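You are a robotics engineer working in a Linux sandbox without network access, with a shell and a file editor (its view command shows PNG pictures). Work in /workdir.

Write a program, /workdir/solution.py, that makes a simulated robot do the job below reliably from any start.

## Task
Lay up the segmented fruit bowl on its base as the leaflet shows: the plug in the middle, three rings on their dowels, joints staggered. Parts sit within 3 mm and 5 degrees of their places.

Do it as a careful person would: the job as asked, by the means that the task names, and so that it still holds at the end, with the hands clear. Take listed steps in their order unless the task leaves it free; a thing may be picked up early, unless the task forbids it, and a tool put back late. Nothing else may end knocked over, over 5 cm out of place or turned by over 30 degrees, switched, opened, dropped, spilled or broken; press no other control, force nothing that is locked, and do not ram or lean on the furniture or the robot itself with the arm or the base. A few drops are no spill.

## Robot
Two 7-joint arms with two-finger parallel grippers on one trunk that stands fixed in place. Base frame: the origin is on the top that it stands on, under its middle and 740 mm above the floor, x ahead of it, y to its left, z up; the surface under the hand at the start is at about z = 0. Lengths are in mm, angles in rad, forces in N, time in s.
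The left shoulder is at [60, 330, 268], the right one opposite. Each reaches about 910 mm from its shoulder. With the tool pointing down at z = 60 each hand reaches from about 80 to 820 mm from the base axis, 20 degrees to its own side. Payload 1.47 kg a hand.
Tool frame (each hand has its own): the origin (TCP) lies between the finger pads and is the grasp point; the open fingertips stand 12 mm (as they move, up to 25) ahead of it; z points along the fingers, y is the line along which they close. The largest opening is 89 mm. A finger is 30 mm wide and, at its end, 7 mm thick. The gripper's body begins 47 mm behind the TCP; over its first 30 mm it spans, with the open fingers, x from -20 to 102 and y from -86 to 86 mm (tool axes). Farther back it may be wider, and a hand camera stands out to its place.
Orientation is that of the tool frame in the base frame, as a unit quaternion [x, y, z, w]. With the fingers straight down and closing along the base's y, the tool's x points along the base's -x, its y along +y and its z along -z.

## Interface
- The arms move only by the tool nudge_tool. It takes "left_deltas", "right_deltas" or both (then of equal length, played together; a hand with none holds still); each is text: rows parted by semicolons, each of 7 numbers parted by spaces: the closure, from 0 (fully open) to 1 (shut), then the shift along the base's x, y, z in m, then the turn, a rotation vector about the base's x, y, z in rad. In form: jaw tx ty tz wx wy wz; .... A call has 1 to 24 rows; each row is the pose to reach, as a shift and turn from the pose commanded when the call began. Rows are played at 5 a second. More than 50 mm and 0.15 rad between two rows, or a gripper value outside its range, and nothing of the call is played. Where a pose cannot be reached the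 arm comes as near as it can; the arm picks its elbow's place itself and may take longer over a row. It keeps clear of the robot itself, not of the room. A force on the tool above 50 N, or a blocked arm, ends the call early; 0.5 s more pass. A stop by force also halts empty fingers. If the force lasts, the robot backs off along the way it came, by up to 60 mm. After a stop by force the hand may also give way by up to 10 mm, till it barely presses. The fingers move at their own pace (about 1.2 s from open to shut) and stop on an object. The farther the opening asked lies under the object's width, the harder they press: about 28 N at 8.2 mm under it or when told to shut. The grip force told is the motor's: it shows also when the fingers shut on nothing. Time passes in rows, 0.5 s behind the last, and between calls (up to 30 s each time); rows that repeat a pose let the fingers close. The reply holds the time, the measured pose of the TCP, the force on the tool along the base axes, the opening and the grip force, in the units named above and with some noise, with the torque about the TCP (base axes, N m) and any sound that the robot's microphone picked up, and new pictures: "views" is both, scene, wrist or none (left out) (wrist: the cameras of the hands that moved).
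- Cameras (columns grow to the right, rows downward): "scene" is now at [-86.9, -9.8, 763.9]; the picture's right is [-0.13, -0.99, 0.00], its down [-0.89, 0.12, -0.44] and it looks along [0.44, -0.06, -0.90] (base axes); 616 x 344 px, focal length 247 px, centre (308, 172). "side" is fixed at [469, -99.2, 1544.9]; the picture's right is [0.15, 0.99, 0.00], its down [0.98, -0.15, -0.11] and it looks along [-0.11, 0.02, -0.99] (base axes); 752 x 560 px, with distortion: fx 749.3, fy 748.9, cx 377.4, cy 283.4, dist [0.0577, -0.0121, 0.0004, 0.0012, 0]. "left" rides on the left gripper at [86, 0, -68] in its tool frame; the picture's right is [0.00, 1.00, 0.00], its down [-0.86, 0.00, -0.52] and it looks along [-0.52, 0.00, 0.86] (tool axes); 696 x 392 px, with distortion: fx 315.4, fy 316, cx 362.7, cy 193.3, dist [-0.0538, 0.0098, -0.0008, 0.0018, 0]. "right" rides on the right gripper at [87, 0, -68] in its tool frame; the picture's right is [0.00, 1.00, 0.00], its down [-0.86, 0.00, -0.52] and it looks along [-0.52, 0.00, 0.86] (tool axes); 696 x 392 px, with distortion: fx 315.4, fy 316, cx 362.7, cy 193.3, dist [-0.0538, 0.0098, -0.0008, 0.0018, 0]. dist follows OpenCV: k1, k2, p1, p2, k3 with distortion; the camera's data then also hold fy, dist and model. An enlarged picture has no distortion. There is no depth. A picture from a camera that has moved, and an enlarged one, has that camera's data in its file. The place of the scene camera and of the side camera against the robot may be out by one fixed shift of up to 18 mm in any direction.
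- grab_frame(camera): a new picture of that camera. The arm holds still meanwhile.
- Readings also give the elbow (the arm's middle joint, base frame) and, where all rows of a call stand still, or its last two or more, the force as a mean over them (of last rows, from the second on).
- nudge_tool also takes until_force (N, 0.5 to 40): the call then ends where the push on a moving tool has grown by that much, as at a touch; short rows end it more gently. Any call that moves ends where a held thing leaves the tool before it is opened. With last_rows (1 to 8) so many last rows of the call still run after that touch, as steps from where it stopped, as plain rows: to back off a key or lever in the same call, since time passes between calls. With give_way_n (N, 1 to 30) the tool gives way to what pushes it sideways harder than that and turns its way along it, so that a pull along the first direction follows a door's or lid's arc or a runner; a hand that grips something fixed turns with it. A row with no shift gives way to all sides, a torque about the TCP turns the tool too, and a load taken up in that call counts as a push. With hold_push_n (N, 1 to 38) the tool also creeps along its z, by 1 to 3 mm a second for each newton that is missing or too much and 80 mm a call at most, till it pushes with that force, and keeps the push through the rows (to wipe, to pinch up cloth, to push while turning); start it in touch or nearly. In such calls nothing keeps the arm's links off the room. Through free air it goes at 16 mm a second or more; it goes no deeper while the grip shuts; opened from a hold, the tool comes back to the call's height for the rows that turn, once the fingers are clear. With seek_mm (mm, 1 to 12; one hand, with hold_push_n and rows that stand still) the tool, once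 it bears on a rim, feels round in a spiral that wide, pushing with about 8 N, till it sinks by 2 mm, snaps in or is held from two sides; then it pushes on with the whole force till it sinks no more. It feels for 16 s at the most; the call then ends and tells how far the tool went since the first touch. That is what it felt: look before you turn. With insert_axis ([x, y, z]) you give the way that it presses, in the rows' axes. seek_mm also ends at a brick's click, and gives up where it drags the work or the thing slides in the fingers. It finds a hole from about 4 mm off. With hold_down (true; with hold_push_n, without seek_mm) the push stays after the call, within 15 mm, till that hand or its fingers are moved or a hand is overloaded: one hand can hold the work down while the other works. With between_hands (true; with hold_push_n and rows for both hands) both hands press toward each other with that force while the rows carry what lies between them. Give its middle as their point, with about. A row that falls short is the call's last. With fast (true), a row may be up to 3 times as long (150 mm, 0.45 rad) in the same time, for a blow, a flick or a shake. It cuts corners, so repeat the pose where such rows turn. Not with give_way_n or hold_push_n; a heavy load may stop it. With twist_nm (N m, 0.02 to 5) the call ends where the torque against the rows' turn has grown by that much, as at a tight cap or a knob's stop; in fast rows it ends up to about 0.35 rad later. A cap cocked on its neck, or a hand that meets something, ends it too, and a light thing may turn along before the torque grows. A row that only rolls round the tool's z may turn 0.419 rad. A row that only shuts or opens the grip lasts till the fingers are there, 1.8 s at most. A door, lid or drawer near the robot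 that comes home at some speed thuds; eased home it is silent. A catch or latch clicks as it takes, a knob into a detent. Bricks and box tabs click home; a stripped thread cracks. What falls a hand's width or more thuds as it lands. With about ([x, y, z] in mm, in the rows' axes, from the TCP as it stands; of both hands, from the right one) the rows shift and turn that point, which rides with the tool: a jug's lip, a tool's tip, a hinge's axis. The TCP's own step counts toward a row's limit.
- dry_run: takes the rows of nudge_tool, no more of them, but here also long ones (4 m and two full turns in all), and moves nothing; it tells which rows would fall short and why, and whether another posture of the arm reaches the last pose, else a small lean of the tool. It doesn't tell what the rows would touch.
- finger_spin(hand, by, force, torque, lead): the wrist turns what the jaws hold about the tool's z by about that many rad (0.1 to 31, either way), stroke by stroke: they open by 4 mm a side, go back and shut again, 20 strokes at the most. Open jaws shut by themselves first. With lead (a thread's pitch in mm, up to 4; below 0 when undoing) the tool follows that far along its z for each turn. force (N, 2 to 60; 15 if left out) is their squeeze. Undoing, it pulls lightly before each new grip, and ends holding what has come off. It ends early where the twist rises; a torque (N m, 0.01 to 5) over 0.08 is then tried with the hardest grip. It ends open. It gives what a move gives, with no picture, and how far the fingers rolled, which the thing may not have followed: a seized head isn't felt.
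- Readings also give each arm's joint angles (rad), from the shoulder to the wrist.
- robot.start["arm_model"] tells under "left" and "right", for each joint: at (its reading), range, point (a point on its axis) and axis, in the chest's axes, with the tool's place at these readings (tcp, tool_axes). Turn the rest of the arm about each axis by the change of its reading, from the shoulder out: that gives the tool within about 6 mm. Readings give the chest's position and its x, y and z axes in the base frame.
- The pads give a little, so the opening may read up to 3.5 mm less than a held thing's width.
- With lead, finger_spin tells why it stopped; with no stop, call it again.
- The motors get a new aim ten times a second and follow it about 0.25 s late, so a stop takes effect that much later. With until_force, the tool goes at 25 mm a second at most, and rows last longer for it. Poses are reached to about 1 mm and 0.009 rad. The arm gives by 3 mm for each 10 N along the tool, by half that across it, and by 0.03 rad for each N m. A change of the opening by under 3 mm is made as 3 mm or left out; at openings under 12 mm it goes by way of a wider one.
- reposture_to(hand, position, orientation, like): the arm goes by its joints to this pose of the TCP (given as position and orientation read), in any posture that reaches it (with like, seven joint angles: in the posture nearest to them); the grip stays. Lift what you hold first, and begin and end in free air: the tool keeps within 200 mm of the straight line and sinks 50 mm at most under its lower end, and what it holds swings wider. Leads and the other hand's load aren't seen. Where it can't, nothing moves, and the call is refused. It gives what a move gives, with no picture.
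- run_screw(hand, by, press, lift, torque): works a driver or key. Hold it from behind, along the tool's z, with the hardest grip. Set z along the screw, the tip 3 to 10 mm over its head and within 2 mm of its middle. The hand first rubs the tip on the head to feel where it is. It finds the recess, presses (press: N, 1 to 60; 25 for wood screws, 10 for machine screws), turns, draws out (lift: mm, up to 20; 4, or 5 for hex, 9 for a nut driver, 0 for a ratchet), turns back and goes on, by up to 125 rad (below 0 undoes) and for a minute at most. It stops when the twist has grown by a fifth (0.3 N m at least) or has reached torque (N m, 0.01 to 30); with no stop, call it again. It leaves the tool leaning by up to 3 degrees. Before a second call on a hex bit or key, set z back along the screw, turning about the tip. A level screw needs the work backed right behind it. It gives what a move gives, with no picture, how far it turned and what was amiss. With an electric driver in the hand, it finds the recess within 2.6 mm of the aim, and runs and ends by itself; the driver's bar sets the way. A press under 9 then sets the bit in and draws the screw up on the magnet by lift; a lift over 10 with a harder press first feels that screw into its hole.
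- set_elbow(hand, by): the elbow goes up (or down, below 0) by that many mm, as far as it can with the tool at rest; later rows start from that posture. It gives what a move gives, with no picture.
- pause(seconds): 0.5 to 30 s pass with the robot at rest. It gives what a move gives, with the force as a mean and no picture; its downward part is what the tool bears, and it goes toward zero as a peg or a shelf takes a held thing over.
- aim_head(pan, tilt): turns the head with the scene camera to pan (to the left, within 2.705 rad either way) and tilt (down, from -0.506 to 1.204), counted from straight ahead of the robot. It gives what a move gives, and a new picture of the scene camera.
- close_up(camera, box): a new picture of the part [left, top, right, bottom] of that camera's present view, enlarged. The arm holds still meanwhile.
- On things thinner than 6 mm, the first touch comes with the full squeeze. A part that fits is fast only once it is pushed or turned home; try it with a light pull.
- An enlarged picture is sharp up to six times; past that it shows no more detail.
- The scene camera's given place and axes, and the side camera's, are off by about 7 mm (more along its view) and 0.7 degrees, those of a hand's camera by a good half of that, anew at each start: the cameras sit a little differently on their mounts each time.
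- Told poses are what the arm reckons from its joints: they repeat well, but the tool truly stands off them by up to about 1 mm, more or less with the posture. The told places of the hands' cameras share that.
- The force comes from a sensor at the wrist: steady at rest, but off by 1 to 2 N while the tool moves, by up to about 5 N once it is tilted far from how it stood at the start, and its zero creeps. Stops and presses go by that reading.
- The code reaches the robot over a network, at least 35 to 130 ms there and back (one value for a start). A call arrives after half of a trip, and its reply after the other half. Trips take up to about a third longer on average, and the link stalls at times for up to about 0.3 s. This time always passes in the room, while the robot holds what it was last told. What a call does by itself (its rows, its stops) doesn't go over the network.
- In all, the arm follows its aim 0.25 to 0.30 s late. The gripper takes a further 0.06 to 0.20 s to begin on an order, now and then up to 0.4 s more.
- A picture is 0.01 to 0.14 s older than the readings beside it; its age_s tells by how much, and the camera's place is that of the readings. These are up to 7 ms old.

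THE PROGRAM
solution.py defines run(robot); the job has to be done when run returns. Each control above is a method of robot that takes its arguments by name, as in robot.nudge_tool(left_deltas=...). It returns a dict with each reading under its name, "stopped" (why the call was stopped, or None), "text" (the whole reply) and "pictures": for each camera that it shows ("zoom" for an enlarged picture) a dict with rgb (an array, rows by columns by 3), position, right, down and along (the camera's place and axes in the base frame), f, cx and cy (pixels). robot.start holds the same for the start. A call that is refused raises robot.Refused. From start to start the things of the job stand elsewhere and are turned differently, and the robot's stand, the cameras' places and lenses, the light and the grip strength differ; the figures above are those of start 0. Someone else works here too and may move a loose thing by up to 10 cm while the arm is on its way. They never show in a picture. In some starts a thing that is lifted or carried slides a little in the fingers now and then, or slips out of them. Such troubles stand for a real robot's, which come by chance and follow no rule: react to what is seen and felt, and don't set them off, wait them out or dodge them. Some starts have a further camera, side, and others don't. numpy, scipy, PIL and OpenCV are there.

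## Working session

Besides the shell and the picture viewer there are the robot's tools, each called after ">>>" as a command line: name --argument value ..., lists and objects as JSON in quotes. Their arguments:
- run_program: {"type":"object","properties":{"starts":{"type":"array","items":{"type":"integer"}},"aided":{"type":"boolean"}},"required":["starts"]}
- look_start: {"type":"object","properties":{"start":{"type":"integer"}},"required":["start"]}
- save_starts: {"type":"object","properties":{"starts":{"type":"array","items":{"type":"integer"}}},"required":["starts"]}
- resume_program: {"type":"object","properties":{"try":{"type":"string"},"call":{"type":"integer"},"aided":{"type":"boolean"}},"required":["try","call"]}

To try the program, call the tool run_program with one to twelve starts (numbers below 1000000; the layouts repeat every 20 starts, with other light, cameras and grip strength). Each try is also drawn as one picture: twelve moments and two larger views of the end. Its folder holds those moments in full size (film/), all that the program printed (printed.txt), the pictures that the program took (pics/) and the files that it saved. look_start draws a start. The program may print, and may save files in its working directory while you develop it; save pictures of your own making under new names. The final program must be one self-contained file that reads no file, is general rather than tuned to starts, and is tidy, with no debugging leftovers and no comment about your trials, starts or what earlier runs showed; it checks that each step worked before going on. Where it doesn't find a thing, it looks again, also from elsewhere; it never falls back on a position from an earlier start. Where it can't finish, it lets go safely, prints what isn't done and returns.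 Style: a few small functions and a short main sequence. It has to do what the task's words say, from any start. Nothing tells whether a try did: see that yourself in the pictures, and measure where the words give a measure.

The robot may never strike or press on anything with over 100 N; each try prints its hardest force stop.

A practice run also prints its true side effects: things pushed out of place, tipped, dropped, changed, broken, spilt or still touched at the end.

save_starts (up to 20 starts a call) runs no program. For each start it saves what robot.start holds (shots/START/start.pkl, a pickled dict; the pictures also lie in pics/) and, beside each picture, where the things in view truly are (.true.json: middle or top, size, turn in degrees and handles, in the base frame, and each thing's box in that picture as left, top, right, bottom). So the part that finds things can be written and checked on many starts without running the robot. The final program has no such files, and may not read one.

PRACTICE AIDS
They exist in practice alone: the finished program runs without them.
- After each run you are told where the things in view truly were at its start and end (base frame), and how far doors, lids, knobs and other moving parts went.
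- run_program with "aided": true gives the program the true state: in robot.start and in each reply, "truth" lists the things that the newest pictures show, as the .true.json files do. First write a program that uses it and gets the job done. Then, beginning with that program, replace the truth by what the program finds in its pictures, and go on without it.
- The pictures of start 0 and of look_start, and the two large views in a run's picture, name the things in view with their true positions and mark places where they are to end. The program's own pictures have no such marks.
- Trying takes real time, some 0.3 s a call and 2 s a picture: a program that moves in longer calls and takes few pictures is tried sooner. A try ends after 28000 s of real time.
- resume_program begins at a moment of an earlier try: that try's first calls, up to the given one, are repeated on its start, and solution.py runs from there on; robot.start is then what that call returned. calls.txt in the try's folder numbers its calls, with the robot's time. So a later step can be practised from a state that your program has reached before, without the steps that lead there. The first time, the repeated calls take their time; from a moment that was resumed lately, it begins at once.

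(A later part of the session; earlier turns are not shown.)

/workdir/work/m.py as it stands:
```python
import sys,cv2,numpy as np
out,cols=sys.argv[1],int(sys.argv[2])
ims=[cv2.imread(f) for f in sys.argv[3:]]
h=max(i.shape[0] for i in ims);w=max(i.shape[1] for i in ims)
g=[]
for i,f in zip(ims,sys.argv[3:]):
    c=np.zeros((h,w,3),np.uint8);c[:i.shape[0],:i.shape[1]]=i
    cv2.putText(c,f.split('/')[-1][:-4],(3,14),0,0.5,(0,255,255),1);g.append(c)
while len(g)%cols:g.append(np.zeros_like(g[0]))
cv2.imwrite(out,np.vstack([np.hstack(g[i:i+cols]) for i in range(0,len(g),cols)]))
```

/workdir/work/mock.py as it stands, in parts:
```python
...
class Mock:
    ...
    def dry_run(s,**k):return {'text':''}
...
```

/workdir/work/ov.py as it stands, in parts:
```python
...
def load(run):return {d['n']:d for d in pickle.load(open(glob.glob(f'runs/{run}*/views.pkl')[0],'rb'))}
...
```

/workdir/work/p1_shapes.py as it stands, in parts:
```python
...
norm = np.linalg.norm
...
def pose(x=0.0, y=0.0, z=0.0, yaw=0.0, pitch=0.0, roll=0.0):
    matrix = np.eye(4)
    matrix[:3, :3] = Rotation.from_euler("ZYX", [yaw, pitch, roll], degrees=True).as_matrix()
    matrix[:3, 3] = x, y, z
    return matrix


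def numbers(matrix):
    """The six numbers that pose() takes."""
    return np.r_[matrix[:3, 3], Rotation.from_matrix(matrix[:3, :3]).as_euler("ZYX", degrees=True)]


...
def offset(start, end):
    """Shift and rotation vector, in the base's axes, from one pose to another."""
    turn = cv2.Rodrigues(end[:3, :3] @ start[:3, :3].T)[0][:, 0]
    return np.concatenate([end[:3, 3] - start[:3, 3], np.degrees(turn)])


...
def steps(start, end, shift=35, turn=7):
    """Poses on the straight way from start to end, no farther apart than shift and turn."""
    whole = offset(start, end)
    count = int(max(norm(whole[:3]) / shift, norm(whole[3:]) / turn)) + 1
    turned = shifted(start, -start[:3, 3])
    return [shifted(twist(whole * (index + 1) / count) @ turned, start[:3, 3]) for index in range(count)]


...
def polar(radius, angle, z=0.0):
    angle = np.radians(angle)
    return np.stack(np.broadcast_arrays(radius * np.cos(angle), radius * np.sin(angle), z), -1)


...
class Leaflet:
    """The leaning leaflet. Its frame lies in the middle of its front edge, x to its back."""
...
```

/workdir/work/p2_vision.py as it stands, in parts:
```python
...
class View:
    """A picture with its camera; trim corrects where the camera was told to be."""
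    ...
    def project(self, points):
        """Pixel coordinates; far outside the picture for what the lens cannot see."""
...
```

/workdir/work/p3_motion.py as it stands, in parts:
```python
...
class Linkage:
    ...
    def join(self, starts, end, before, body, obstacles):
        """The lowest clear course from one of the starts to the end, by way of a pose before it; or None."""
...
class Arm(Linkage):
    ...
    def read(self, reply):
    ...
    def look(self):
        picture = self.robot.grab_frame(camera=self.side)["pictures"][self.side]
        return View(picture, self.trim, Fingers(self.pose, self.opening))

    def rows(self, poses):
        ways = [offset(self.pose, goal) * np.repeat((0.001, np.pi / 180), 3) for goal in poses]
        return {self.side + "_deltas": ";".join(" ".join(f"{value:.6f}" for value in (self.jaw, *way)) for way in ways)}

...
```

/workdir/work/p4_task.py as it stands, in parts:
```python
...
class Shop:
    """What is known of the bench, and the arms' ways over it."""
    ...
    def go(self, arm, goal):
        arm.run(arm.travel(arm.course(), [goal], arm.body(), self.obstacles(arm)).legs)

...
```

>>> run_program --starts '[1,7,11,3]'

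```text
start 1: the program ran to its end; ended at 216 s after 137 calls; force stops 0; side effects: none; picture: runs/014_start1/film.png
truly, at the start (base frame, mm): yew plug middle [249.0, -18.0, 13.0], turned 73.0 degrees; small birch segment middle [97.0, 31.0, 16.0], turned -15.0 degrees; small birch segment middle [396.0, 213.0, 16.0], turned -10.0 degrees; small birch segment middle [271.0, -488.0, 16.0], turned 93.0 degrees; small birch segment middle [362.0, -383.0, 16.0], turned -129.0 degrees; medium walnut segment middle [296.0, 203.0, 16.0], turned 1.0 degrees; medium walnut segment middle [447.0, 15.0, 16.0], turned -8.0 degrees; medium walnut segment middle [168.0, -170.0, 16.0], turned 137.0 degrees; medium walnut segment middle [430.0, -556.0, 16.0], turned -116.0 degrees; large birch segment middle [334.0, -20.0, 10.0], turned 19.0 degrees; large birch segment middle [585.0, 175.0, 10.0], turned -119.0 degrees; large birch segment middle [206.0, -392.0, 10.0], turned 106.0 degrees; large birch segment middle [188.0, -686.0, 10.0], turned -20.0 degrees; bowl leaflet middle [609.0, -243.0, 133.0], turned -86.0 degrees
truly, at the end (base frame, mm): yew plug middle [350.0, -194.0, 57.0], turned 112.0 degrees; small birch segment middle [97.0, 31.0, 16.0], turned -15.0 degrees; small birch segment middle [294.0, -193.0, 68.0], turned -180.0 degrees; small birch segment middle [350.0, -249.0, 68.0], turned -90.0 degrees; small birch segment middle [406.0, -193.0, 68.0], turned 1.0 degrees; medium walnut segment middle [296.0, 203.0, 16.0], turned 1.0 degrees; medium walnut segment middle [447.0, 15.0, 16.0], turned -8.0 degrees; medium walnut segment middle [168.0, -170.0, 16.0], turned 137.0 degrees; medium walnut segment middle [430.0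, -556.0, 16.0], turned -116.0 degrees; large birch segment middle [334.0, -20.0, 10.0], turned 19.0 degrees; large birch segment middle [585.0, 175.0, 10.0], turned -119.0 degrees; large birch segment middle [206.0, -392.0, 10.0], turned 106.0 degrees; large birch segment middle [188.0, -686.0, 10.0], turned -20.0 degrees; rack leaflet middle [322.0, 541.0, 133.0], turned 180.0 degrees
                                                                                                                                                                                                                                                                                                                                                                                                                                                                                                                                                                                                                                                                                                                                                                                                                                                                                                                                                                                                                                                                                                                                                                                                                                                                                                                                                                                                                                                                                                                                                                                                                                                                                                                                                                                                                                                                                                                                                                                                                                                                                          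                                                                                                                                                                                                                                                                                                                                                                                                                                                                      
[ 216| 159] end: laid 4 picks 4 []

start 7: the program ran to its end; ended at 547 s after 359 calls; force stops 0; side effects: none; picture: runs/014_start7/film.png
truly, at the start (base frame, mm): yew plug middle [253.0, 121.0, 13.0], turned -99.0 degrees; small birch segment middle [152.0, 165.0, 16.0], turned -132.0 degrees; small birch segment middle [239.0, 592.0, 16.0], turned -111.0 degrees; small birch segment middle [274.0, -253.0, 16.0], turned -33.0 degrees; small birch segment middle [455.0, 119.0, 16.0], turned 5.0 degrees; medium walnut segment middle [257.0, 395.0, 16.0], turned -31.0 degrees; medium walnut segment middle [443.0, 276.0, 16.0], turned 0.0 degrees; medium walnut segment middle [420.0, -105.0, 16.0], turned 5.0 degrees; medium walnut segment middle [581.0, -223.0, 16.0], turned -168.0 degrees; large birch segment middle [370.0, 323.0, 10.0], turned -3.0 degrees; large birch segment middle [528.0, 465.0, 10.0], turned -125.0 degrees; large birch segment middle [237.0, -83.0, 10.0], turned -140.0 degrees; large birch segment middle [400.0, -327.0, 10.0], turned -159.0 degrees; bowl leaflet middle [617.0, 124.0, 133.0], turned -89.0 degrees
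truly, at the end (base frame, mm): yew plug middle [350.0, 107.0, 55.0], turned 60.0 degrees; small birch segment middle [406.0, 107.0, 68.0], turned 0.0 degrees; small birch segment middle [294.0, 107.0, 68.0], turned 180.0 degrees; small birch segment middle [350.0, 51.0, 68.0], turned -90.0 degrees; small birch segment middle [350.0, 163.0, 68.0], turned 90.0 degrees; medium walnut segment middle [399.0, 57.0, 88.0], turned -46.0 degrees; medium walnut segment middle [301.0, 155.0, 88.0], turned 135.0 degrees; medium walnut segment middle [399.0, 155.0, 88.0], turned 45.0 degrees; medium walnut segment middle [301.0, 58.0, 88.0], turned -135.0 degrees; large birch segment middle [431.0, 106.0, 102.0], turned 0.0 degrees; large birch segment middle [350.0, 26.0, 102.0], turned -91.0 degrees; large birch segment middle [269.0, 107.0, 102.0], turned 180.0 degrees; large birch segment middle [351.0, 187.0, 102.0], turned 89.0 degrees; rack leaflet middle [322.0, 841.0, 133.0], turned 180.0 degrees
                                                                                                                                                                                                                                                                                                                                                                                                                                                                                                                                                                                                                                                                                                                                                                                                                                                                                                                                                                                                                                                                                                                                                                                                                                                                                                                                                                                                                                           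                                                                                                                                                                                                                                                                                                                                                                                                                                                                                                                                                                                                                                                                                                                                                                                                                                                                                                                                                                                                                                                                                                                   
[ 547| 493] end: laid 13 picks 15 []

start 11: the program ran to its end; ended at 319 s after 220 calls; force stops 0; side effects: bowl small is still touched; picture: runs/014_start11/film.png
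truly, at the start (base frame, mm): yew plug middle [445.0, 220.0, 13.0], turned 135.0 degrees; small birch segment middle [201.0, 217.0, 16.0], turned -39.0 degrees; small birch segment middle [469.0, 507.0, 16.0], turned -27.0 degrees; small birch segment middle [273.0, -347.0, 16.0], turned -168.0 degrees; small birch segment middle [448.0, -147.0, 16.0], turned 18.0 degrees; medium walnut segment middle [175.0, 587.0, 16.0], turned -49.0 degrees; medium walnut segment middle [355.0, 295.0, 16.0], turned 8.0 degrees; medium walnut segment middle [327.0, 14.0, 16.0], turned -88.0 degrees; medium walnut segment middle [128.0, -183.0, 16.0], turned 21.0 degrees; large birch segment middle [195.0, 400.0, 10.0], turned 179.0 degrees; large birch segment middle [454.0, 338.0, 10.0], turned 175.0 degrees; large birch segment middle [154.0, 59.0, 10.0], turned -55.0 degrees; large birch segment middle [332.0, -123.0, 10.0], turned 11.0 degrees; bowl leaflet middle [621.0, 154.0, 133.0], turned -89.0 degrees
truly, at the end (base frame, mm): yew plug middle [350.0, 107.0, 55.0], turned 135.0 degrees; small birch segment middle [201.0, 217.0, 121.0], turned -38.0 degrees; small birch segment middle [294.0, 107.0, 68.0], turned -180.0 degrees; small birch segment middle [273.0, -347.0, 16.0], turned -168.0 degrees; small birch segment middle [406.0, 107.0, 68.0], turned 0.0 degrees; medium walnut segment middle [175.0, 587.0, 16.0], turned -49.0 degrees; medium walnut segment middle [355.0, 295.0, 16.0], turned 8.0 degrees; medium walnut segment middle [307.0, 503.0, 16.0], turned -136.0 degrees; medium walnut segment middle [128.0, -183.0, 16.0], turned 21.0 degrees; large birch segment middle [195.0, 400.0, 10.0], turned 179.0 degrees; large birch segment middle [454.0, 338.0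, 10.0], turned 175.0 degrees; large birch segment middle [154.0, 59.0, 10.0], turned -55.0 degrees; large birch segment middle [332.0, -123.0, 10.0], turned 11.0 degrees; rack leaflet middle [322.0, 841.0, 133.0], turned 180.0 degrees; bowl leaflet middle [621.0, 154.0, 133.0], turned -89.0 degrees
                                                                                                                                                                                                                                                                                                                                                                                                                                                                                                                                                                                                                                                                                                                                                                                                                                                                                                                                                                                                                                                                                                                                                                                                                                                                                                                                                                                                                                                                                                                                                                                                                                                                                                                                                                                                                                                                                                                                                                                                                                                                                                                                                                                   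                                                                                                                                                                                                                                                                                                                                                                             
[ 318| 236] end: laid 3 picks 8 []

start 3: the program ran to its end; ended at 835 s after 489 calls; force stops 0; side effects: none; picture: runs/014_start3/film.png
truly, at the start (base frame, mm): yew plug middle [289.0, -21.0, 13.0], turned 29.0 degrees; small birch segment middle [167.0, 58.0, 16.0], turned 58.0 degrees; small birch segment middle [328.0, 238.0, 16.0], turned 37.0 degrees; small birch segment middle [122.0, -188.0, 16.0], turned -137.0 degrees; small birch segment middle [457.0, -183.0, 16.0], turned -6.0 degrees; medium walnut segment middle [114.0, 208.0, 16.0], turned -128.0 degrees; medium walnut segment middle [365.0, 67.0, 16.0], turned 177.0 degrees; medium walnut segment middle [282.0, -241.0, 16.0], turned -21.0 degrees; medium walnut segment middle [455.0, -418.0, 16.0], turned 33.0 degrees; large birch segment middle [444.0, -2.0, 10.0], turned -1.0 degrees; large birch segment middle [493.0, 354.0, 10.0], turned -95.0 degrees; large birch segment middle [72.0, -442.0, 10.0], turned 105.0 degrees; large birch segment middle [273.0, -496.0, 10.0], turned -22.0 degrees; bowl leaflet middle [629.0, -87.0, 133.0], turned -91.0 degrees
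truly, at the end (base frame, mm): yew plug middle [351.0, -93.0, 56.0], turned 148.0 degrees; small birch segment middle [406.0, -93.0, 68.0], turned 0.0 degrees; small birch segment middle [294.0, -93.0, 68.0], turned -180.0 degrees; small birch segment middle [122.0, -188.0, 16.0], turned -137.0 degrees; small birch segment middle [350.0, -149.0, 68.0], turned -90.0 degrees; medium walnut segment middle [114.0, 208.0, 16.0], turned -128.0 degrees; medium walnut segment middle [365.0, 67.0, 16.0], turned 177.0 degrees; medium walnut segment middle [282.0, -241.0, 16.0], turned -21.0 degrees; medium walnut segment middle [455.0, -418.0, 16.0], turned 33.0 degrees; large birch segment middle [585.0, -453.0, 10.0], turned -180.0 degrees; large birch segment middle [493.0, 354.0, 10.0], turned -95.0 degrees; large birch segment middle [72.0, -442.0, 10.0], turned 105.0 degrees; large birch segment middle [273.0, -496.0, 10.0], turned -22.0 degrees; rack leaflet middle [322.0, 641.0, 133.0], turned 180.0 degrees
                                                                                                                                                                                                                                                                                                                                                                                                                                                                                                                                                                                                                                                                                                                                                                                                                                                                                                                                                                                                                                                                                                                                                                                                                                                                                                                                                                                                                              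                                                                                                                                                                                                                                                                                                                                                                                                                                                                                                                                                                                                                                                                                                                                                                                                                                                                                                                                                                                                                                                                                                                                 
[ 835| 506] end: laid 4 picks 50 []
```

```bash
cd /workdir; for s in 7 11 1; do echo "== $s"; grep -v "^ *$" runs/014_start$s/printed.txt | grep -v "LAY.*cost [01]\.\|calib" | cut -c1-190 | head -32; done; echo == 3;  grep -v "^ *$" runs/014_start3/printed.txt | cut -c1-170 | sed -n '4,40p'
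```

```text
== 7
[  66|  56] bearings: views 13 leaflet [525.2 122.3   0. ] missing [] s[148, 162] m[571, -224] l[387, -329] l[228, -92] m[428, -107] p[253, 120] s[277, -260] l[521, 456] s[459, 119] m[263, 3
[  69|  58] FETCH small [459. 119.] left phi -23 lean 0 w 8 open 22 pull 0 cost 7.4 0.4s
a small part was not gripped
[  91|  68] FETCH small [462. 120.] left phi -23 lean 0 w 8 open 22 pull 0 cost 7.0 0.5s
a small part is not where it was
[ 128|  91]   insert 6.3 [350. 107.  56.] [ 0.6  0.3  5.2  0.2 -0.3  0.1] [ 0.  -0.3  0.1] w 29.5
[ 139|  98]   pressed -1.6
[ 139|  98]    fit 20 plug [-0.4 -0.6 -0.2  0.   0.   0. ] 0.58 38
[ 139|  98]    seated? 20 True 0.58
[ 244| 179] LAY small [488. 165.] left phi 6 lean 15 w 38 open 52 pull 0 cost 2.5 0.2s
[ 547| 493] end: laid 13 pictures 80 []
[ 547| 493] end: laid 13 picks 15 []
== 11
[  69|  60] bearings: views 15 leaflet [524.1 157.    0. ] missing [] s[204, 211] p[443, 220] l[160, 50] l[343, -119] m[326, 6] m[136, -179] s[454, -143] s[268, -345] m[179, 580] s[473, 505]
[  72|  62] FETCH medium [326.   6.] left phi -23 lean 0 w 8 open 22 pull 15 cost 10.5 0.9s
[ 132|  99]   insert 4.0 [349. 107.  56.] [ 1.9  1.5  3.6 -0.1 -0.2  0.2] [0.3 0.  0.1] w 29.6
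[ 143| 106]   pressed -2.5
[ 143| 106]    seated? 21 True 0.67
a small part was not gripped
[ 172| 124]  note 23 11 missing ['small']
a small part is not where it was
[ 199| 145]    held 26 small [ 2.6 -1.1 -1.4  0.6  0.   0. ] 0.70 176
[ 199| 145]    fit 26 base [ 0.  -1.5 -0.6  0.2 -0.1  0. ] 0.63 284
[ 202| 149]    held 27 small [-0.4  0.3  0.4 -0.1  0.  -0. ] 0.65 176
[ 202| 149]    fit 27 base [ 0.7 -1.4 -0.1  0.3  0.   0.1] 0.52 252
[ 205| 153]    held 28 small [-0.5  0.2  0.1  0.1  0.  -0. ] 0.68 177
[ 205| 153]    fit 28 base [ 0.9 -1.3 -0.2  0.4  0.   0. ] 0.54 250
[ 205| 153]   insert 9.6 [412. 107.  62.] [ 0.6 -1.5  9.2  0.3  0.5  0.1] [-0.2 -0.9  0. ] w 37.6
[ 215| 158]   pressed -0.2
the right arm was stopped on its way
the right arm was stopped on its way
the right arm was stopped on its way
the right arm was stopped on its way
the right arm was stopped on its way
the right arm was stopped on its way
the right arm was stopped on its way
the right arm was stopped on its way
the right arm was stopped on its way
the right arm was stopped on its way
the right arm was stopped on its way
the right arm was stopped on its way
the right arm was stopped on its way
the right arm was stopped on its way
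the right arm was stopped on its way
the right arm was stopped on its way
== 1
[  65|  55] bearings: views 13 leaflet [ 514.6 -253.4    3. ] missing [] s[357, -388] m[425, -566] s[268, -481] m[161, -164] l[201, -381] s[103, 29] l[196, -689] m[456, 14] l[580, 165] l[345
[  95|  72]   insert 6.3 [ 350. -193.   56.] [ 1.2 -0.1  6.1 -0.4 -0.   0.3] [-0.3  1.2  0.2] w 29.9
[ 106|  78]   pressed 0.6
[ 106|  78]    seated? 18 True 0.68
[ 203| 151]   insert 10.2 [ 350. -256.   62.] [ 0.1  0.3  9.5  0.6  0.  -0. ] [-0.6  0.  -0.1] w 37.6
[ 212| 156]   pressed 0.4
[ 216| 159] no choice [('small', array([103.,  29.]))] True 0.1s
[ 216| 159] no choice [('small', array([103.,  29.]))] False 0.4s
Not done: no small part was found within reach
[ 216| 159] end: laid 4 pictures 33 []
[ 216| 159] end: laid 4 picks 4 []
== 3
[  70|  59] FETCH large [455.  -2.] right phi 0 lean 0 w 33 open 47 pull 15 cost 1.0 0.6s
[ 116|  88] no choice [('plug', array([288., -22.]))] True 0.1s
[ 116|  89] FETCH plug [288. -22.] right phi 140 lean 15 w 30 open 44 pull 15 cost 3.3 0.6s
[ 150| 110] LAY plug [270. 116.] right phi 0 lean 0 w 30 open 44 pull 0 cost 0.0 0.2s
[ 179| 130]   insert 2.8 [349. -93.  56.] [ 0.8 -0.6  2.3 -0.1 -0.5  0.2] [ 1.1  2.9 -2.4] w 30.0
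[ 190| 137]   pressed -0.7
[ 190| 137]    seated? 21 True 0.66
[ 194| 140] LAY small [170.  63.] right phi 0 lean 0 w 38 open 52 pull 0 cost 0.0 0.5s
[ 233| 168] LAY small [333. 242.] left phi 0 lean 0 w 38 open 52 pull 0 cost 0.0 0.4s
[ 240| 172]  note 27 10 missing ['medium']
[ 267| 194] LAY small [ 117. -194.] left phi 0 lean 0 w 38 open 52 pull 0 cost 0.0 0.3s
the left arm was stopped on its way
[ 282| 203]  note 32 9 missing ['medium']
[ 285| 206]  note 33 9 missing ['medium']
[ 297| 213] LAY small [ 118. -194.] left phi 0 lean 0 w 38 open 52 pull 0 cost 0.0 0.3s
the left arm was stopped on its way
[ 314| 222] LAY small [ 462. -184.] right phi -12 lean 0 w 38 open 52 pull 0 cost 1.0 0.3s
[ 345| 247] LAY small [ 118. -194.] left phi -12 lean 0 w 38 open 52 pull 0 cost 1.0 0.2s
the left arm was stopped on its way
[ 358| 253] LAY small [ 118. -194.] left phi -12 lean 0 w 38 open 52 pull 0 cost 1.0 0.2s
the left arm was stopped on its way
[ 371| 260] LAY small [ 118. -194.] left phi -6 lean 15 w 38 open 52 pull 0 cost 1.5 0.2s
the left arm was stopped on its way
[ 381| 265] LAY small [ 118. -194.] left phi 12 lean 0 w 38 open 52 pull 0 cost 1.7 0.2s
the left arm was stopped on its way
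[ 392| 271] LAY small [ 118. -194.] left phi 12 lean 0 w 38 open 52 pull 0 cost 1.7 0.2s
the left arm was stopped on its way
[ 406| 278] LAY small [ 118. -194.] left phi -18 lean 15 w 38 open 52 pull 0 cost 2.5 0.2s
the left arm was stopped on its way
[ 412| 282] LAY small [ 118. -194.] left phi 6 lean 15 w 38 open 52 pull 0 cost 2.5 0.2s
the left arm was stopped on its way
[ 421| 287] LAY small [ 118. -194.] left phi 18 lean 15 w 38 open 46 pull 0 cost 3.5 0.3s
the left arm was stopped on its way
[ 433| 294] LAY small [ 118. -194.] left phi 0 lean 0 w 38 open 52 pull 0 cost 0.0 0.4s
the left arm was stopped on its way
[ 445| 300] LAY small [ 118. -194.] left phi 0 lean 0 w 38 open 52 pull 0 cost 0.0 0.3s
the left arm was stopped on its way
```

```bash
cd /workdir && cat > work/mv.py <<'EOF'
exec(''.join(open(f'/workdir/work/{f}.py').read() for f in('p1_shapes','p2_vision','p3_motion','common')))
np.set_printoptions(precision=1,suppress=True,linewidth=200)
start,moves=pickle.load(open(glob.glob(f'/workdir/runs/{sys.argv[1]}/moves.pkl')[0],'rb'));n=0
for side,j0,p0,poses,j1,p1,ok in moves:
    if norm(offset(p1,poses[-1]))>4 and ok:
        print(side[0],len(poses),numbers(p0),'->',numbers(poses[-1]),'got',numbers(p1),j0,j1);n+=1
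        if n>=int(sys.argv[2]):break
EOF
python3 work/mv.py 014_start3 8; python3 work/mv.py 014_start11 4; grep -n "" runs/014_start11/calls.txt | sed -n '160,175p' | cut -c1-200
```

```text
r 8 [349.4 -92.9  96.3 120.4  -0.2   0.1] -> [349.4 -92.9  96.3 120.4  -0.2   0.1] got [351.4 -91.7  92.7 120.5  -0.3   0. ] [ 0.4 -0.1  0.3  2.6  0.   0.7  1.7] [ 0.4 -0.1  0.3  2.6  0.   0.7  1.7]
r 2 [351.4 -91.7  92.7 120.5  -0.3   0. ] -> [349.4 -93.1 143.4 120.4   0.    0. ] got [348.  -95.  131.3 120.4   0.2   0. ] [ 0.4 -0.1  0.3  2.6  0.   0.7  1.7] [ 0.4 -0.2  0.3  2.5  0.1  0.8  1.7]
l 2 [ 117.8 -147.9  150.4  133.3   -0.    -0.1] -> [ 118.3 -192.6  150.   133.3   -0.     0. ] got [ 118.9 -148.9  150.   133.4    0.     0. ] [ 1.1  0.1  0.4  2.1 -0.1  0.9  0.7] [ 1.1  0.1  0.4  2.1 -0.1  0.9  0.7]
l 2 [ 157.4 -171.1  149.6  -46.7    0.1   -0. ] -> [ 118.4 -192.7  150.   -46.8   -0.    -0. ] got [ 155.2 -170.3  149.2  -46.7    0.1   -0. ] [ 1.1  0.2  0.3  2.  -0.1  0.9 -2.5] [ 1.1  0.2  0.3  2.  -0.1  0.9 -2.5]
l 2 [ 151.4 -159.8  150.1  121.4    0.    -0.2] -> [ 110.7 -182.5  150.   121.2    0.     0. ] got [ 141.9 -163.7  150.1  121.3   -0.1   -0.1] [ 1.   0.2  0.4  2.1 -0.1  0.9  0.4] [ 1.1  0.2  0.4  2.  -0.1  0.9  0.5]
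l 2 [ 200.4 -183.   149.8  -59.     0.1   -0.1] -> [ 155.7 -182.5  150.   -58.8   -0.    -0. ] got [ 172.9 -182.1  149.8  -58.8   -0.1   -0.1] [ 1.   0.3  0.4  1.9 -0.1  1.  -2.8] [ 1.   0.3  0.4  1.9 -0.1  0.9 -2.7]
l 2 [ 144.8 -172.3  149.8  133.    15.    -0. ] -> [  99.1 -172.1  150.   133.2   15.     0. ] got [ 119.8 -172.5  149.7  133.    15.    -0. ] [ 0.4  0.2  1.1  2.2 -0.6  0.7  1.1] [ 0.4  0.2  1.1  2.2 -0.6  0.7  1.1]
l 2 [ 190.5 -139.6  150.   145.3    0.1    0.2] -> [ 150.6 -162.1  150.   145.2   -0.     0. ] got [ 156.6 -158.7  150.4  145.2   -0.1   -0.2] [ 1.   0.2  0.3  2.1 -0.1  0.9  0.7] [ 1.   0.2  0.4  2.  -0.1  0.9  0.8]
l 8 [350.1 107.1  97.1  39.7   0.2   0.1] -> [350.1 107.1  97.1  39.7   0.2   0.1] got [350.2 107.   90.9  39.8  -0.    0.1] [ 0.4 -0.1  0.3  2.6  0.1  0.7 -1.8] [ 0.4 -0.1  0.3  2.6  0.   0.6 -1.8]
l 2 [350.2 107.   90.9  39.8  -0.    0.1] -> [349.1 107.  143.4  39.9  -0.    0. ] got [347.8 106.6 131.1  39.8   0.1   0. ] [ 0.4 -0.1  0.3  2.6  0.   0.6 -1.8] [ 0.4 -0.2  0.3  2.6  0.1  0.8 -1.9]
r 2 [ 241.4  188.3  150.1 -129.    -0.2   -0.1] -> [ 203.5  212.   150.  -128.9    0.    -0. ] got [ 212.8  207.4  149.7 -128.8    0.2    0.2] [ 0.9  0.4  0.3  1.8 -0.1  1.   0.4] [ 1.   0.4  0.4  1.8 -0.2  1.   0.5]
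r 3 [204.9 214.   73.1  51.1  -0.1  -0. ] -> [204.9 214.  150.   51.1  -0.1  -0. ] got [204.7 213.2 133.3  51.1  -0.1  -0. ] [ 1.   0.5  0.4  1.8 -0.2  0.8 -2.6] [ 1.   0.4  0.4  1.8 -0.2  1.  -2.6]
160:160 251.6 s reposture_to
161:161 254.0 s nudge_tool
162:162 256.2 s reposture_to
163:163 257.9 s reposture_to
164:164 259.7 s nudge_tool
165:165 262.0 s reposture_to
166:166 263.6 s reposture_to
167:167 265.9 s nudge_tool
168:168 268.1 s reposture_to
169:169 270.3 s reposture_to
170:170 271.3 s nudge_tool
171:171 272.3 s nudge_tool
172:172 272.4 s grab_frame
173:173 273.0 s dry_run
174:174 273.8 s nudge_tool
175:175 276.9 s nudge_tool
```

```bash
cd /workdir/work && cat > e_self.py <<'EOF'

def run(robot):
    np.set_printoptions(precision=2, suppress=True, linewidth=200)
    shop=Shop(robot);shop.base.pose=pose(350,-193);shop.leaflet=Leaflet(shop.base.pose@pose(160),672)
    L,R=shop.arms
    shop.go(R,pose(500,-520,310,170))
    shop.go(L,pose(250,-60,250,110))
    print(R.joints,L.joints)
    for goal in (pose(90,-260,150,110),pose(90,-260,30,110),pose(0,0,30,110),pose(0,0,200,110),pose(60,300,30,110),pose(480,-480,300,110)):
        print(robot.dry_run(**L.rows(steps(L.pose,goal,25)[:24]))['text'][:700]);print('--')
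    for p in (pose(200,10,230,180),pose(170,120,200,240),pose(170,-100,200,120),pose(190,0,150,180)):
        shop.go(L,p);L.look()
    print(' '*2600)
EOF
cat p1_shapes.py p2_vision.py p3_motion.py p4_task.py e_self.py > ../solution.py
```

```text
(no output)
```

>>> run_program --starts '[1]'

```text
start 1: the program ran to its end; ended at 17 s after 16 calls; force stops 0; side effects: none; picture: runs/015_start1/film.png
truly, at the start (base frame, mm): yew plug middle [249.0, -18.0, 13.0], turned 73.0 degrees; small birch segment middle [97.0, 31.0, 16.0], turned -15.0 degrees; small birch segment middle [396.0, 213.0, 16.0], turned -10.0 degrees; small birch segment middle [271.0, -488.0, 16.0], turned 93.0 degrees; small birch segment middle [362.0, -383.0, 16.0], turned -129.0 degrees; medium walnut segment middle [296.0, 203.0, 16.0], turned 1.0 degrees; medium walnut segment middle [447.0, 15.0, 16.0], turned -8.0 degrees; medium walnut segment middle [168.0, -170.0, 16.0], turned 137.0 degrees; medium walnut segment middle [430.0, -556.0, 16.0], turned -116.0 degrees; large birch segment middle [334.0, -20.0, 10.0], turned 19.0 degrees; large birch segment middle [585.0, 175.0, 10.0], turned -119.0 degrees; large birch segment middle [206.0, -392.0, 10.0], turned 106.0 degrees; large birch segment middle [188.0, -686.0, 10.0], turned -20.0 degrees; bowl leaflet middle [609.0, -243.0, 133.0], turned -86.0 degrees
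truly, at the end (base frame, mm): yew plug middle [249.0, -18.0, 13.0], turned 73.0 degrees; small birch segment middle [97.0, 31.0, 16.0], turned -15.0 degrees; small birch segment middle [396.0, 213.0, 16.0], turned -10.0 degrees; small birch segment middle [271.0, -488.0, 16.0], turned 93.0 degrees; small birch segment middle [362.0, -383.0, 16.0], turned -129.0 degrees; medium walnut segment middle [296.0, 203.0, 16.0], turned 1.0 degrees; medium walnut segment middle [447.0, 15.0, 16.0], turned -8.0 degrees; medium walnut segment middle [168.0, -170.0, 16.0], turned 137.0 degrees; medium walnut segment middle [430.0, -556.0, 16.0], turned -116.0 degrees; large birch segment middle [334.0, -20.0, 10.0], turned 19.0 degrees; large birch segment middle [585.0, 175.0, 10.0], turned -119.0 degrees; large birch segment middle [206.0, -392.0, 10.0], turned 106.0 degrees; large birch segment middle [188.0, -686.0, 10.0], turned -20.0 degrees; bowl leaflet middle [609.0, -243.0, 133.0], turned -86.0 degrees
```

```bash
cd /workdir && grep -v "^ *$" runs/015_start1/printed.txt | cut -c1-700; python3 work/m.py work/a.png 2 $(ls runs/015_start1/pics/*left.png | tail -4)
```

```text
[-0.62  0.    0.22  1.8  -0.    1.34 -0.23] [ 0.78 -0.14  0.32  2.12  0.05  1.15 -0.15]
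left hand would fall short: row 7, 8, 9, 10, 11 (row 7: the arm would meet the other arm; short by 22.0 mm and 0.0 rad; no clear posture reaches the last pose from here)
--
left hand would fall short: row 9, 10, 11, 12, 13, 14 (row 9: the arm would meet the other arm; short by 23.0 mm and 0.0 rad; no clear posture reaches the last pose from here)
--
left hand would fall short: row 10, 11, 12, 13, 14 (row 10: the arm would meet the robot's body; short by 11.0 mm and 0.0 rad; no clear posture reaches the last pose from here)
--
left hand would fall short: row 10, 11 (row 10: the arm would meet the robot's body; short by 21.0 mm and 0.0 rad; no clear posture reaches the last pose from here)
--
left hand would fall short: row 14, 15, 16, 17, 18, 19 (row 14: joint 2, 4 at its end (1 is at the shoulder); short by 12.0 mm and 0.0 rad; no clear posture reaches the last pose from here)
--
left hand would fall short: row 11, 12, 13, 14, 15, 16, 17, 18, 19, 20 (row 11: the arm is stretched; short by 24.0 mm and 0.0 rad; no clear posture reaches the last pose from here)
--
```

View /workdir/work/a.png

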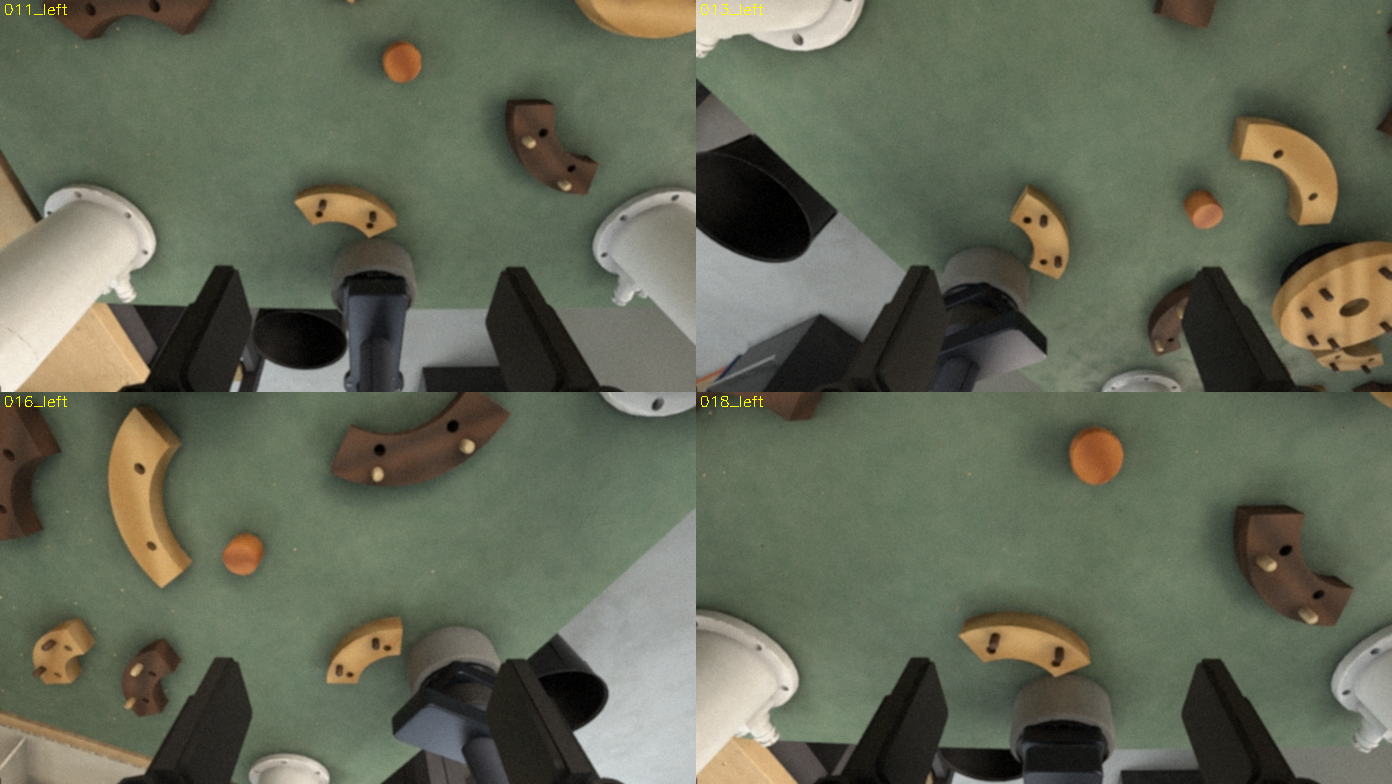

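```bash
cd /workdir && cat > work/x.py <<'EOF'
exec(open('work/p1_shapes.py').read()+open('work/p2_vision.py').read());import json
ims=[]
for n,box in (('013',(200,220,400,392)),('016',(370,220,570,392)),('011',(280,220,480,392))):
    d=json.load(open(f'runs/015_start1/pics/{n}_left.json'));im=cv2.imread(f'runs/015_start1/pics/{n}_left.png');d['rgb']=im
    if n=='013':print({k:v for k,v in d.items() if k!='rgb'})
    v=View(d);k=2.5
    c=cv2.resize(im[box[1]:box[3],box[0]:box[2]],None,fx=k,fy=k,interpolation=cv2.INTER_CUBIC);c=(255*(c/255)**.55).astype(np.uint8)
    def L(a,b,col):
        p=((v.project(np.linspace(a,b,12))-box[:2]+.5)*k).astype(np.int32);cv2.polylines(c,[p],False,col,1)
    for z in (float(sys.argv[3]),float(sys.argv[4])) if len(sys.argv)>3 else ():
        X,Y=float(sys.argv[1]),float(sys.argv[2])
        for a,b in (((X,-Y),(X,Y)),((X,Y),(-X,Y)),((X,-Y),(-X,-Y))):L(np.r_[a,z],np.r_[b,z],(0,255,255))
    for z in (0,50):
        P=polar(48,np.arange(-120,121,10),z)
        for a,b in zip(P,P[1:]):L(a,b,(0,0,255))
    ims.append(c)
cv2.imwrite('work/a.png',np.hstack(ims))
EOF
sed -i '1s/import json/import json,sys/' work/x.py; python3 work/x.py 72 35 110 130
```

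```text
{'position': [214.0, 196.2, 266.7], 'right': [0.8664, -0.4994, 0.0038], 'down': [-0.4288, -0.74, 0.5182], 'along': [-0.256, -0.4506, -0.8552], 'f': 315.4, 'cx': 362.7, 'cy': 193.3, 'fy': 316.0, 'dist': [-0.0538, 0.0098, -0.0008, 0.0018, 0], 'model': 'radial', 'age_s': 0.084}
```

View /workdir/work/a.png

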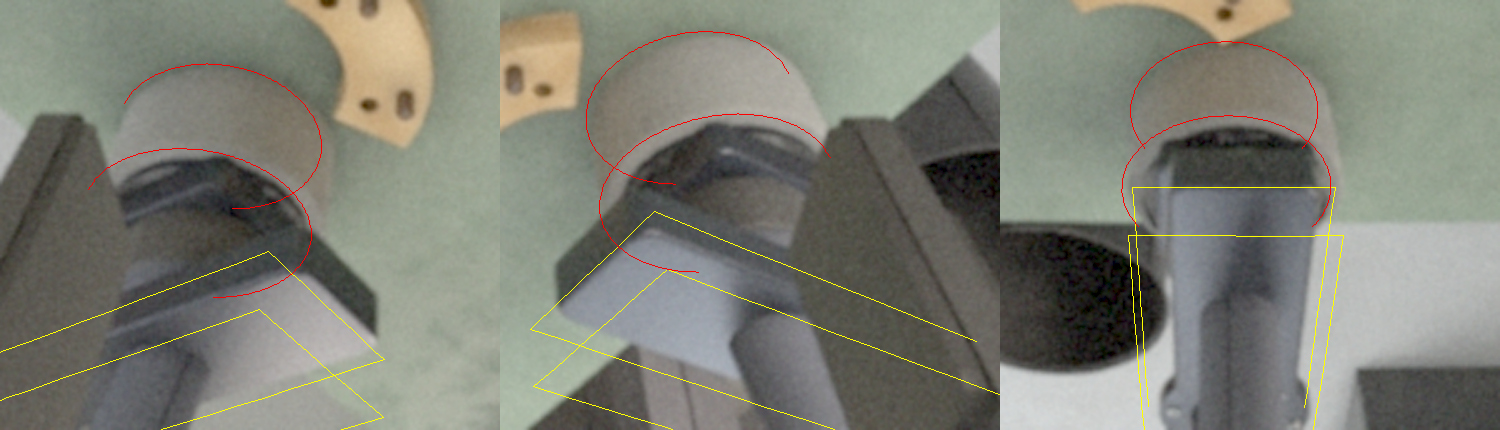

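```bash
cd /workdir && python3 - <<'EOF'
import pickle,numpy as np
exec(''.join(open(f'/workdir/work/{f}.py').read() for f in('p1_shapes',)))
np.set_printoptions(precision=1,suppress=True,linewidth=200)
start,moves=pickle.load(open('runs/014_start7/moves.pkl','rb'))
for i,(side,j0,p0,poses,j1,p1,ok) in enumerate(moves[:22]):
    if p1[2,3]<140:print(i,side[0],len(poses),numbers(poses[-1]),'got',numbers(p1)[:3],ok)
EOF
python3 work/ov.py 014_start7 -14 -15; sed -n '28,50p' runs/014_start7/calls.txt | tr '\n' ';'
```

```text
1 l 1 [463.3  92.6 132.4   4.6   0.   -0. ] got [463.3  93.5 132.6] True
2 l 1 [466.6  93.2 107.4   4.9  -0.    0. ] got [467.   93.  107.1] True
3 l 12 [466.6  93.2  47.4   4.9  -0.    0. ] got [466.2  93.3  47.5] True
4 l 3 [466.2  93.3  47.5   4.7  -0.1  -0. ] got [466.5  93.3  47.8] True
5 l 3 [466.5  93.3  47.8   5.2  -0.1  -0. ] got [466.5  93.3  47.7] True
6 l 3 [466.3  93.3 132.7   5.2  -0.1  -0. ] got [466.   93.  133.5] True
9 l 1 [466.6  93.2 132.4  49.9  -0.    0. ] got [466.6  93.1 133. ] True
12 r 1 [253.2 119.8 121.3  -0.   -0.   -0. ] got [253.  120.4 122.1] True
13 r 1 [252.9 121.1  96.3  -0.   -0.   -0. ] got [253.  121.3  96.9] True
14 r 13 [252.9 121.1  36.3  -0.   -0.   -0. ] got [252.7 120.3  35.8] True
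15 r 3 [252.7 120.3  35.8   0.1  -0.1   0.2] got [252.8 120.3  35.8] True
16 r 10 [252.8 120.3  80.8   0.1  -0.1   0.2] got [252.9 120.1  80.3] True
18 r 1 [350.6 108.  129.8 159.6  -0.1   0.2] got [350.9 108.2 130.1] True
19 r 8 [351.6 107.   94.8 159.3  -0.9   0.2] got [351.6 106.4  94.1] True
20 r 1 [351.5 106.9  94.9 159.3  -1.    0.2] got [351.6 106.7  95. ] True
21 r 12 [351.5 106.9  78.4 159.3  -1.    0.2] got [351.1 107.   86.4] False
28 57.5 s reposture_to;29 59.3 s reposture_to;30 61.5 s reposture_to;31 61.6 s grab_frame;32 65.9 s reposture_to;33 66.0 s grab_frame;34 68.7 s reposture_to;35 71.5 s nudge_tool;36 74.9 s reposture_to;37 75.9 s nudge_tool;38 76.0 s grab_frame;39 76.5 s dry_run;40 77.5 s nudge_tool;41 80.5 s nudge_tool;42 82.4 s nudge_tool;43 84.3 s nudge_tool;44 85.5 s nudge_tool;45 86.5 s nudge_tool;46 90.7 s reposture_to;47 92.5 s nudge_tool;48 95.2 s reposture_to;49 96.0 s nudge_tool;50 96.1 s grab_frame;
```

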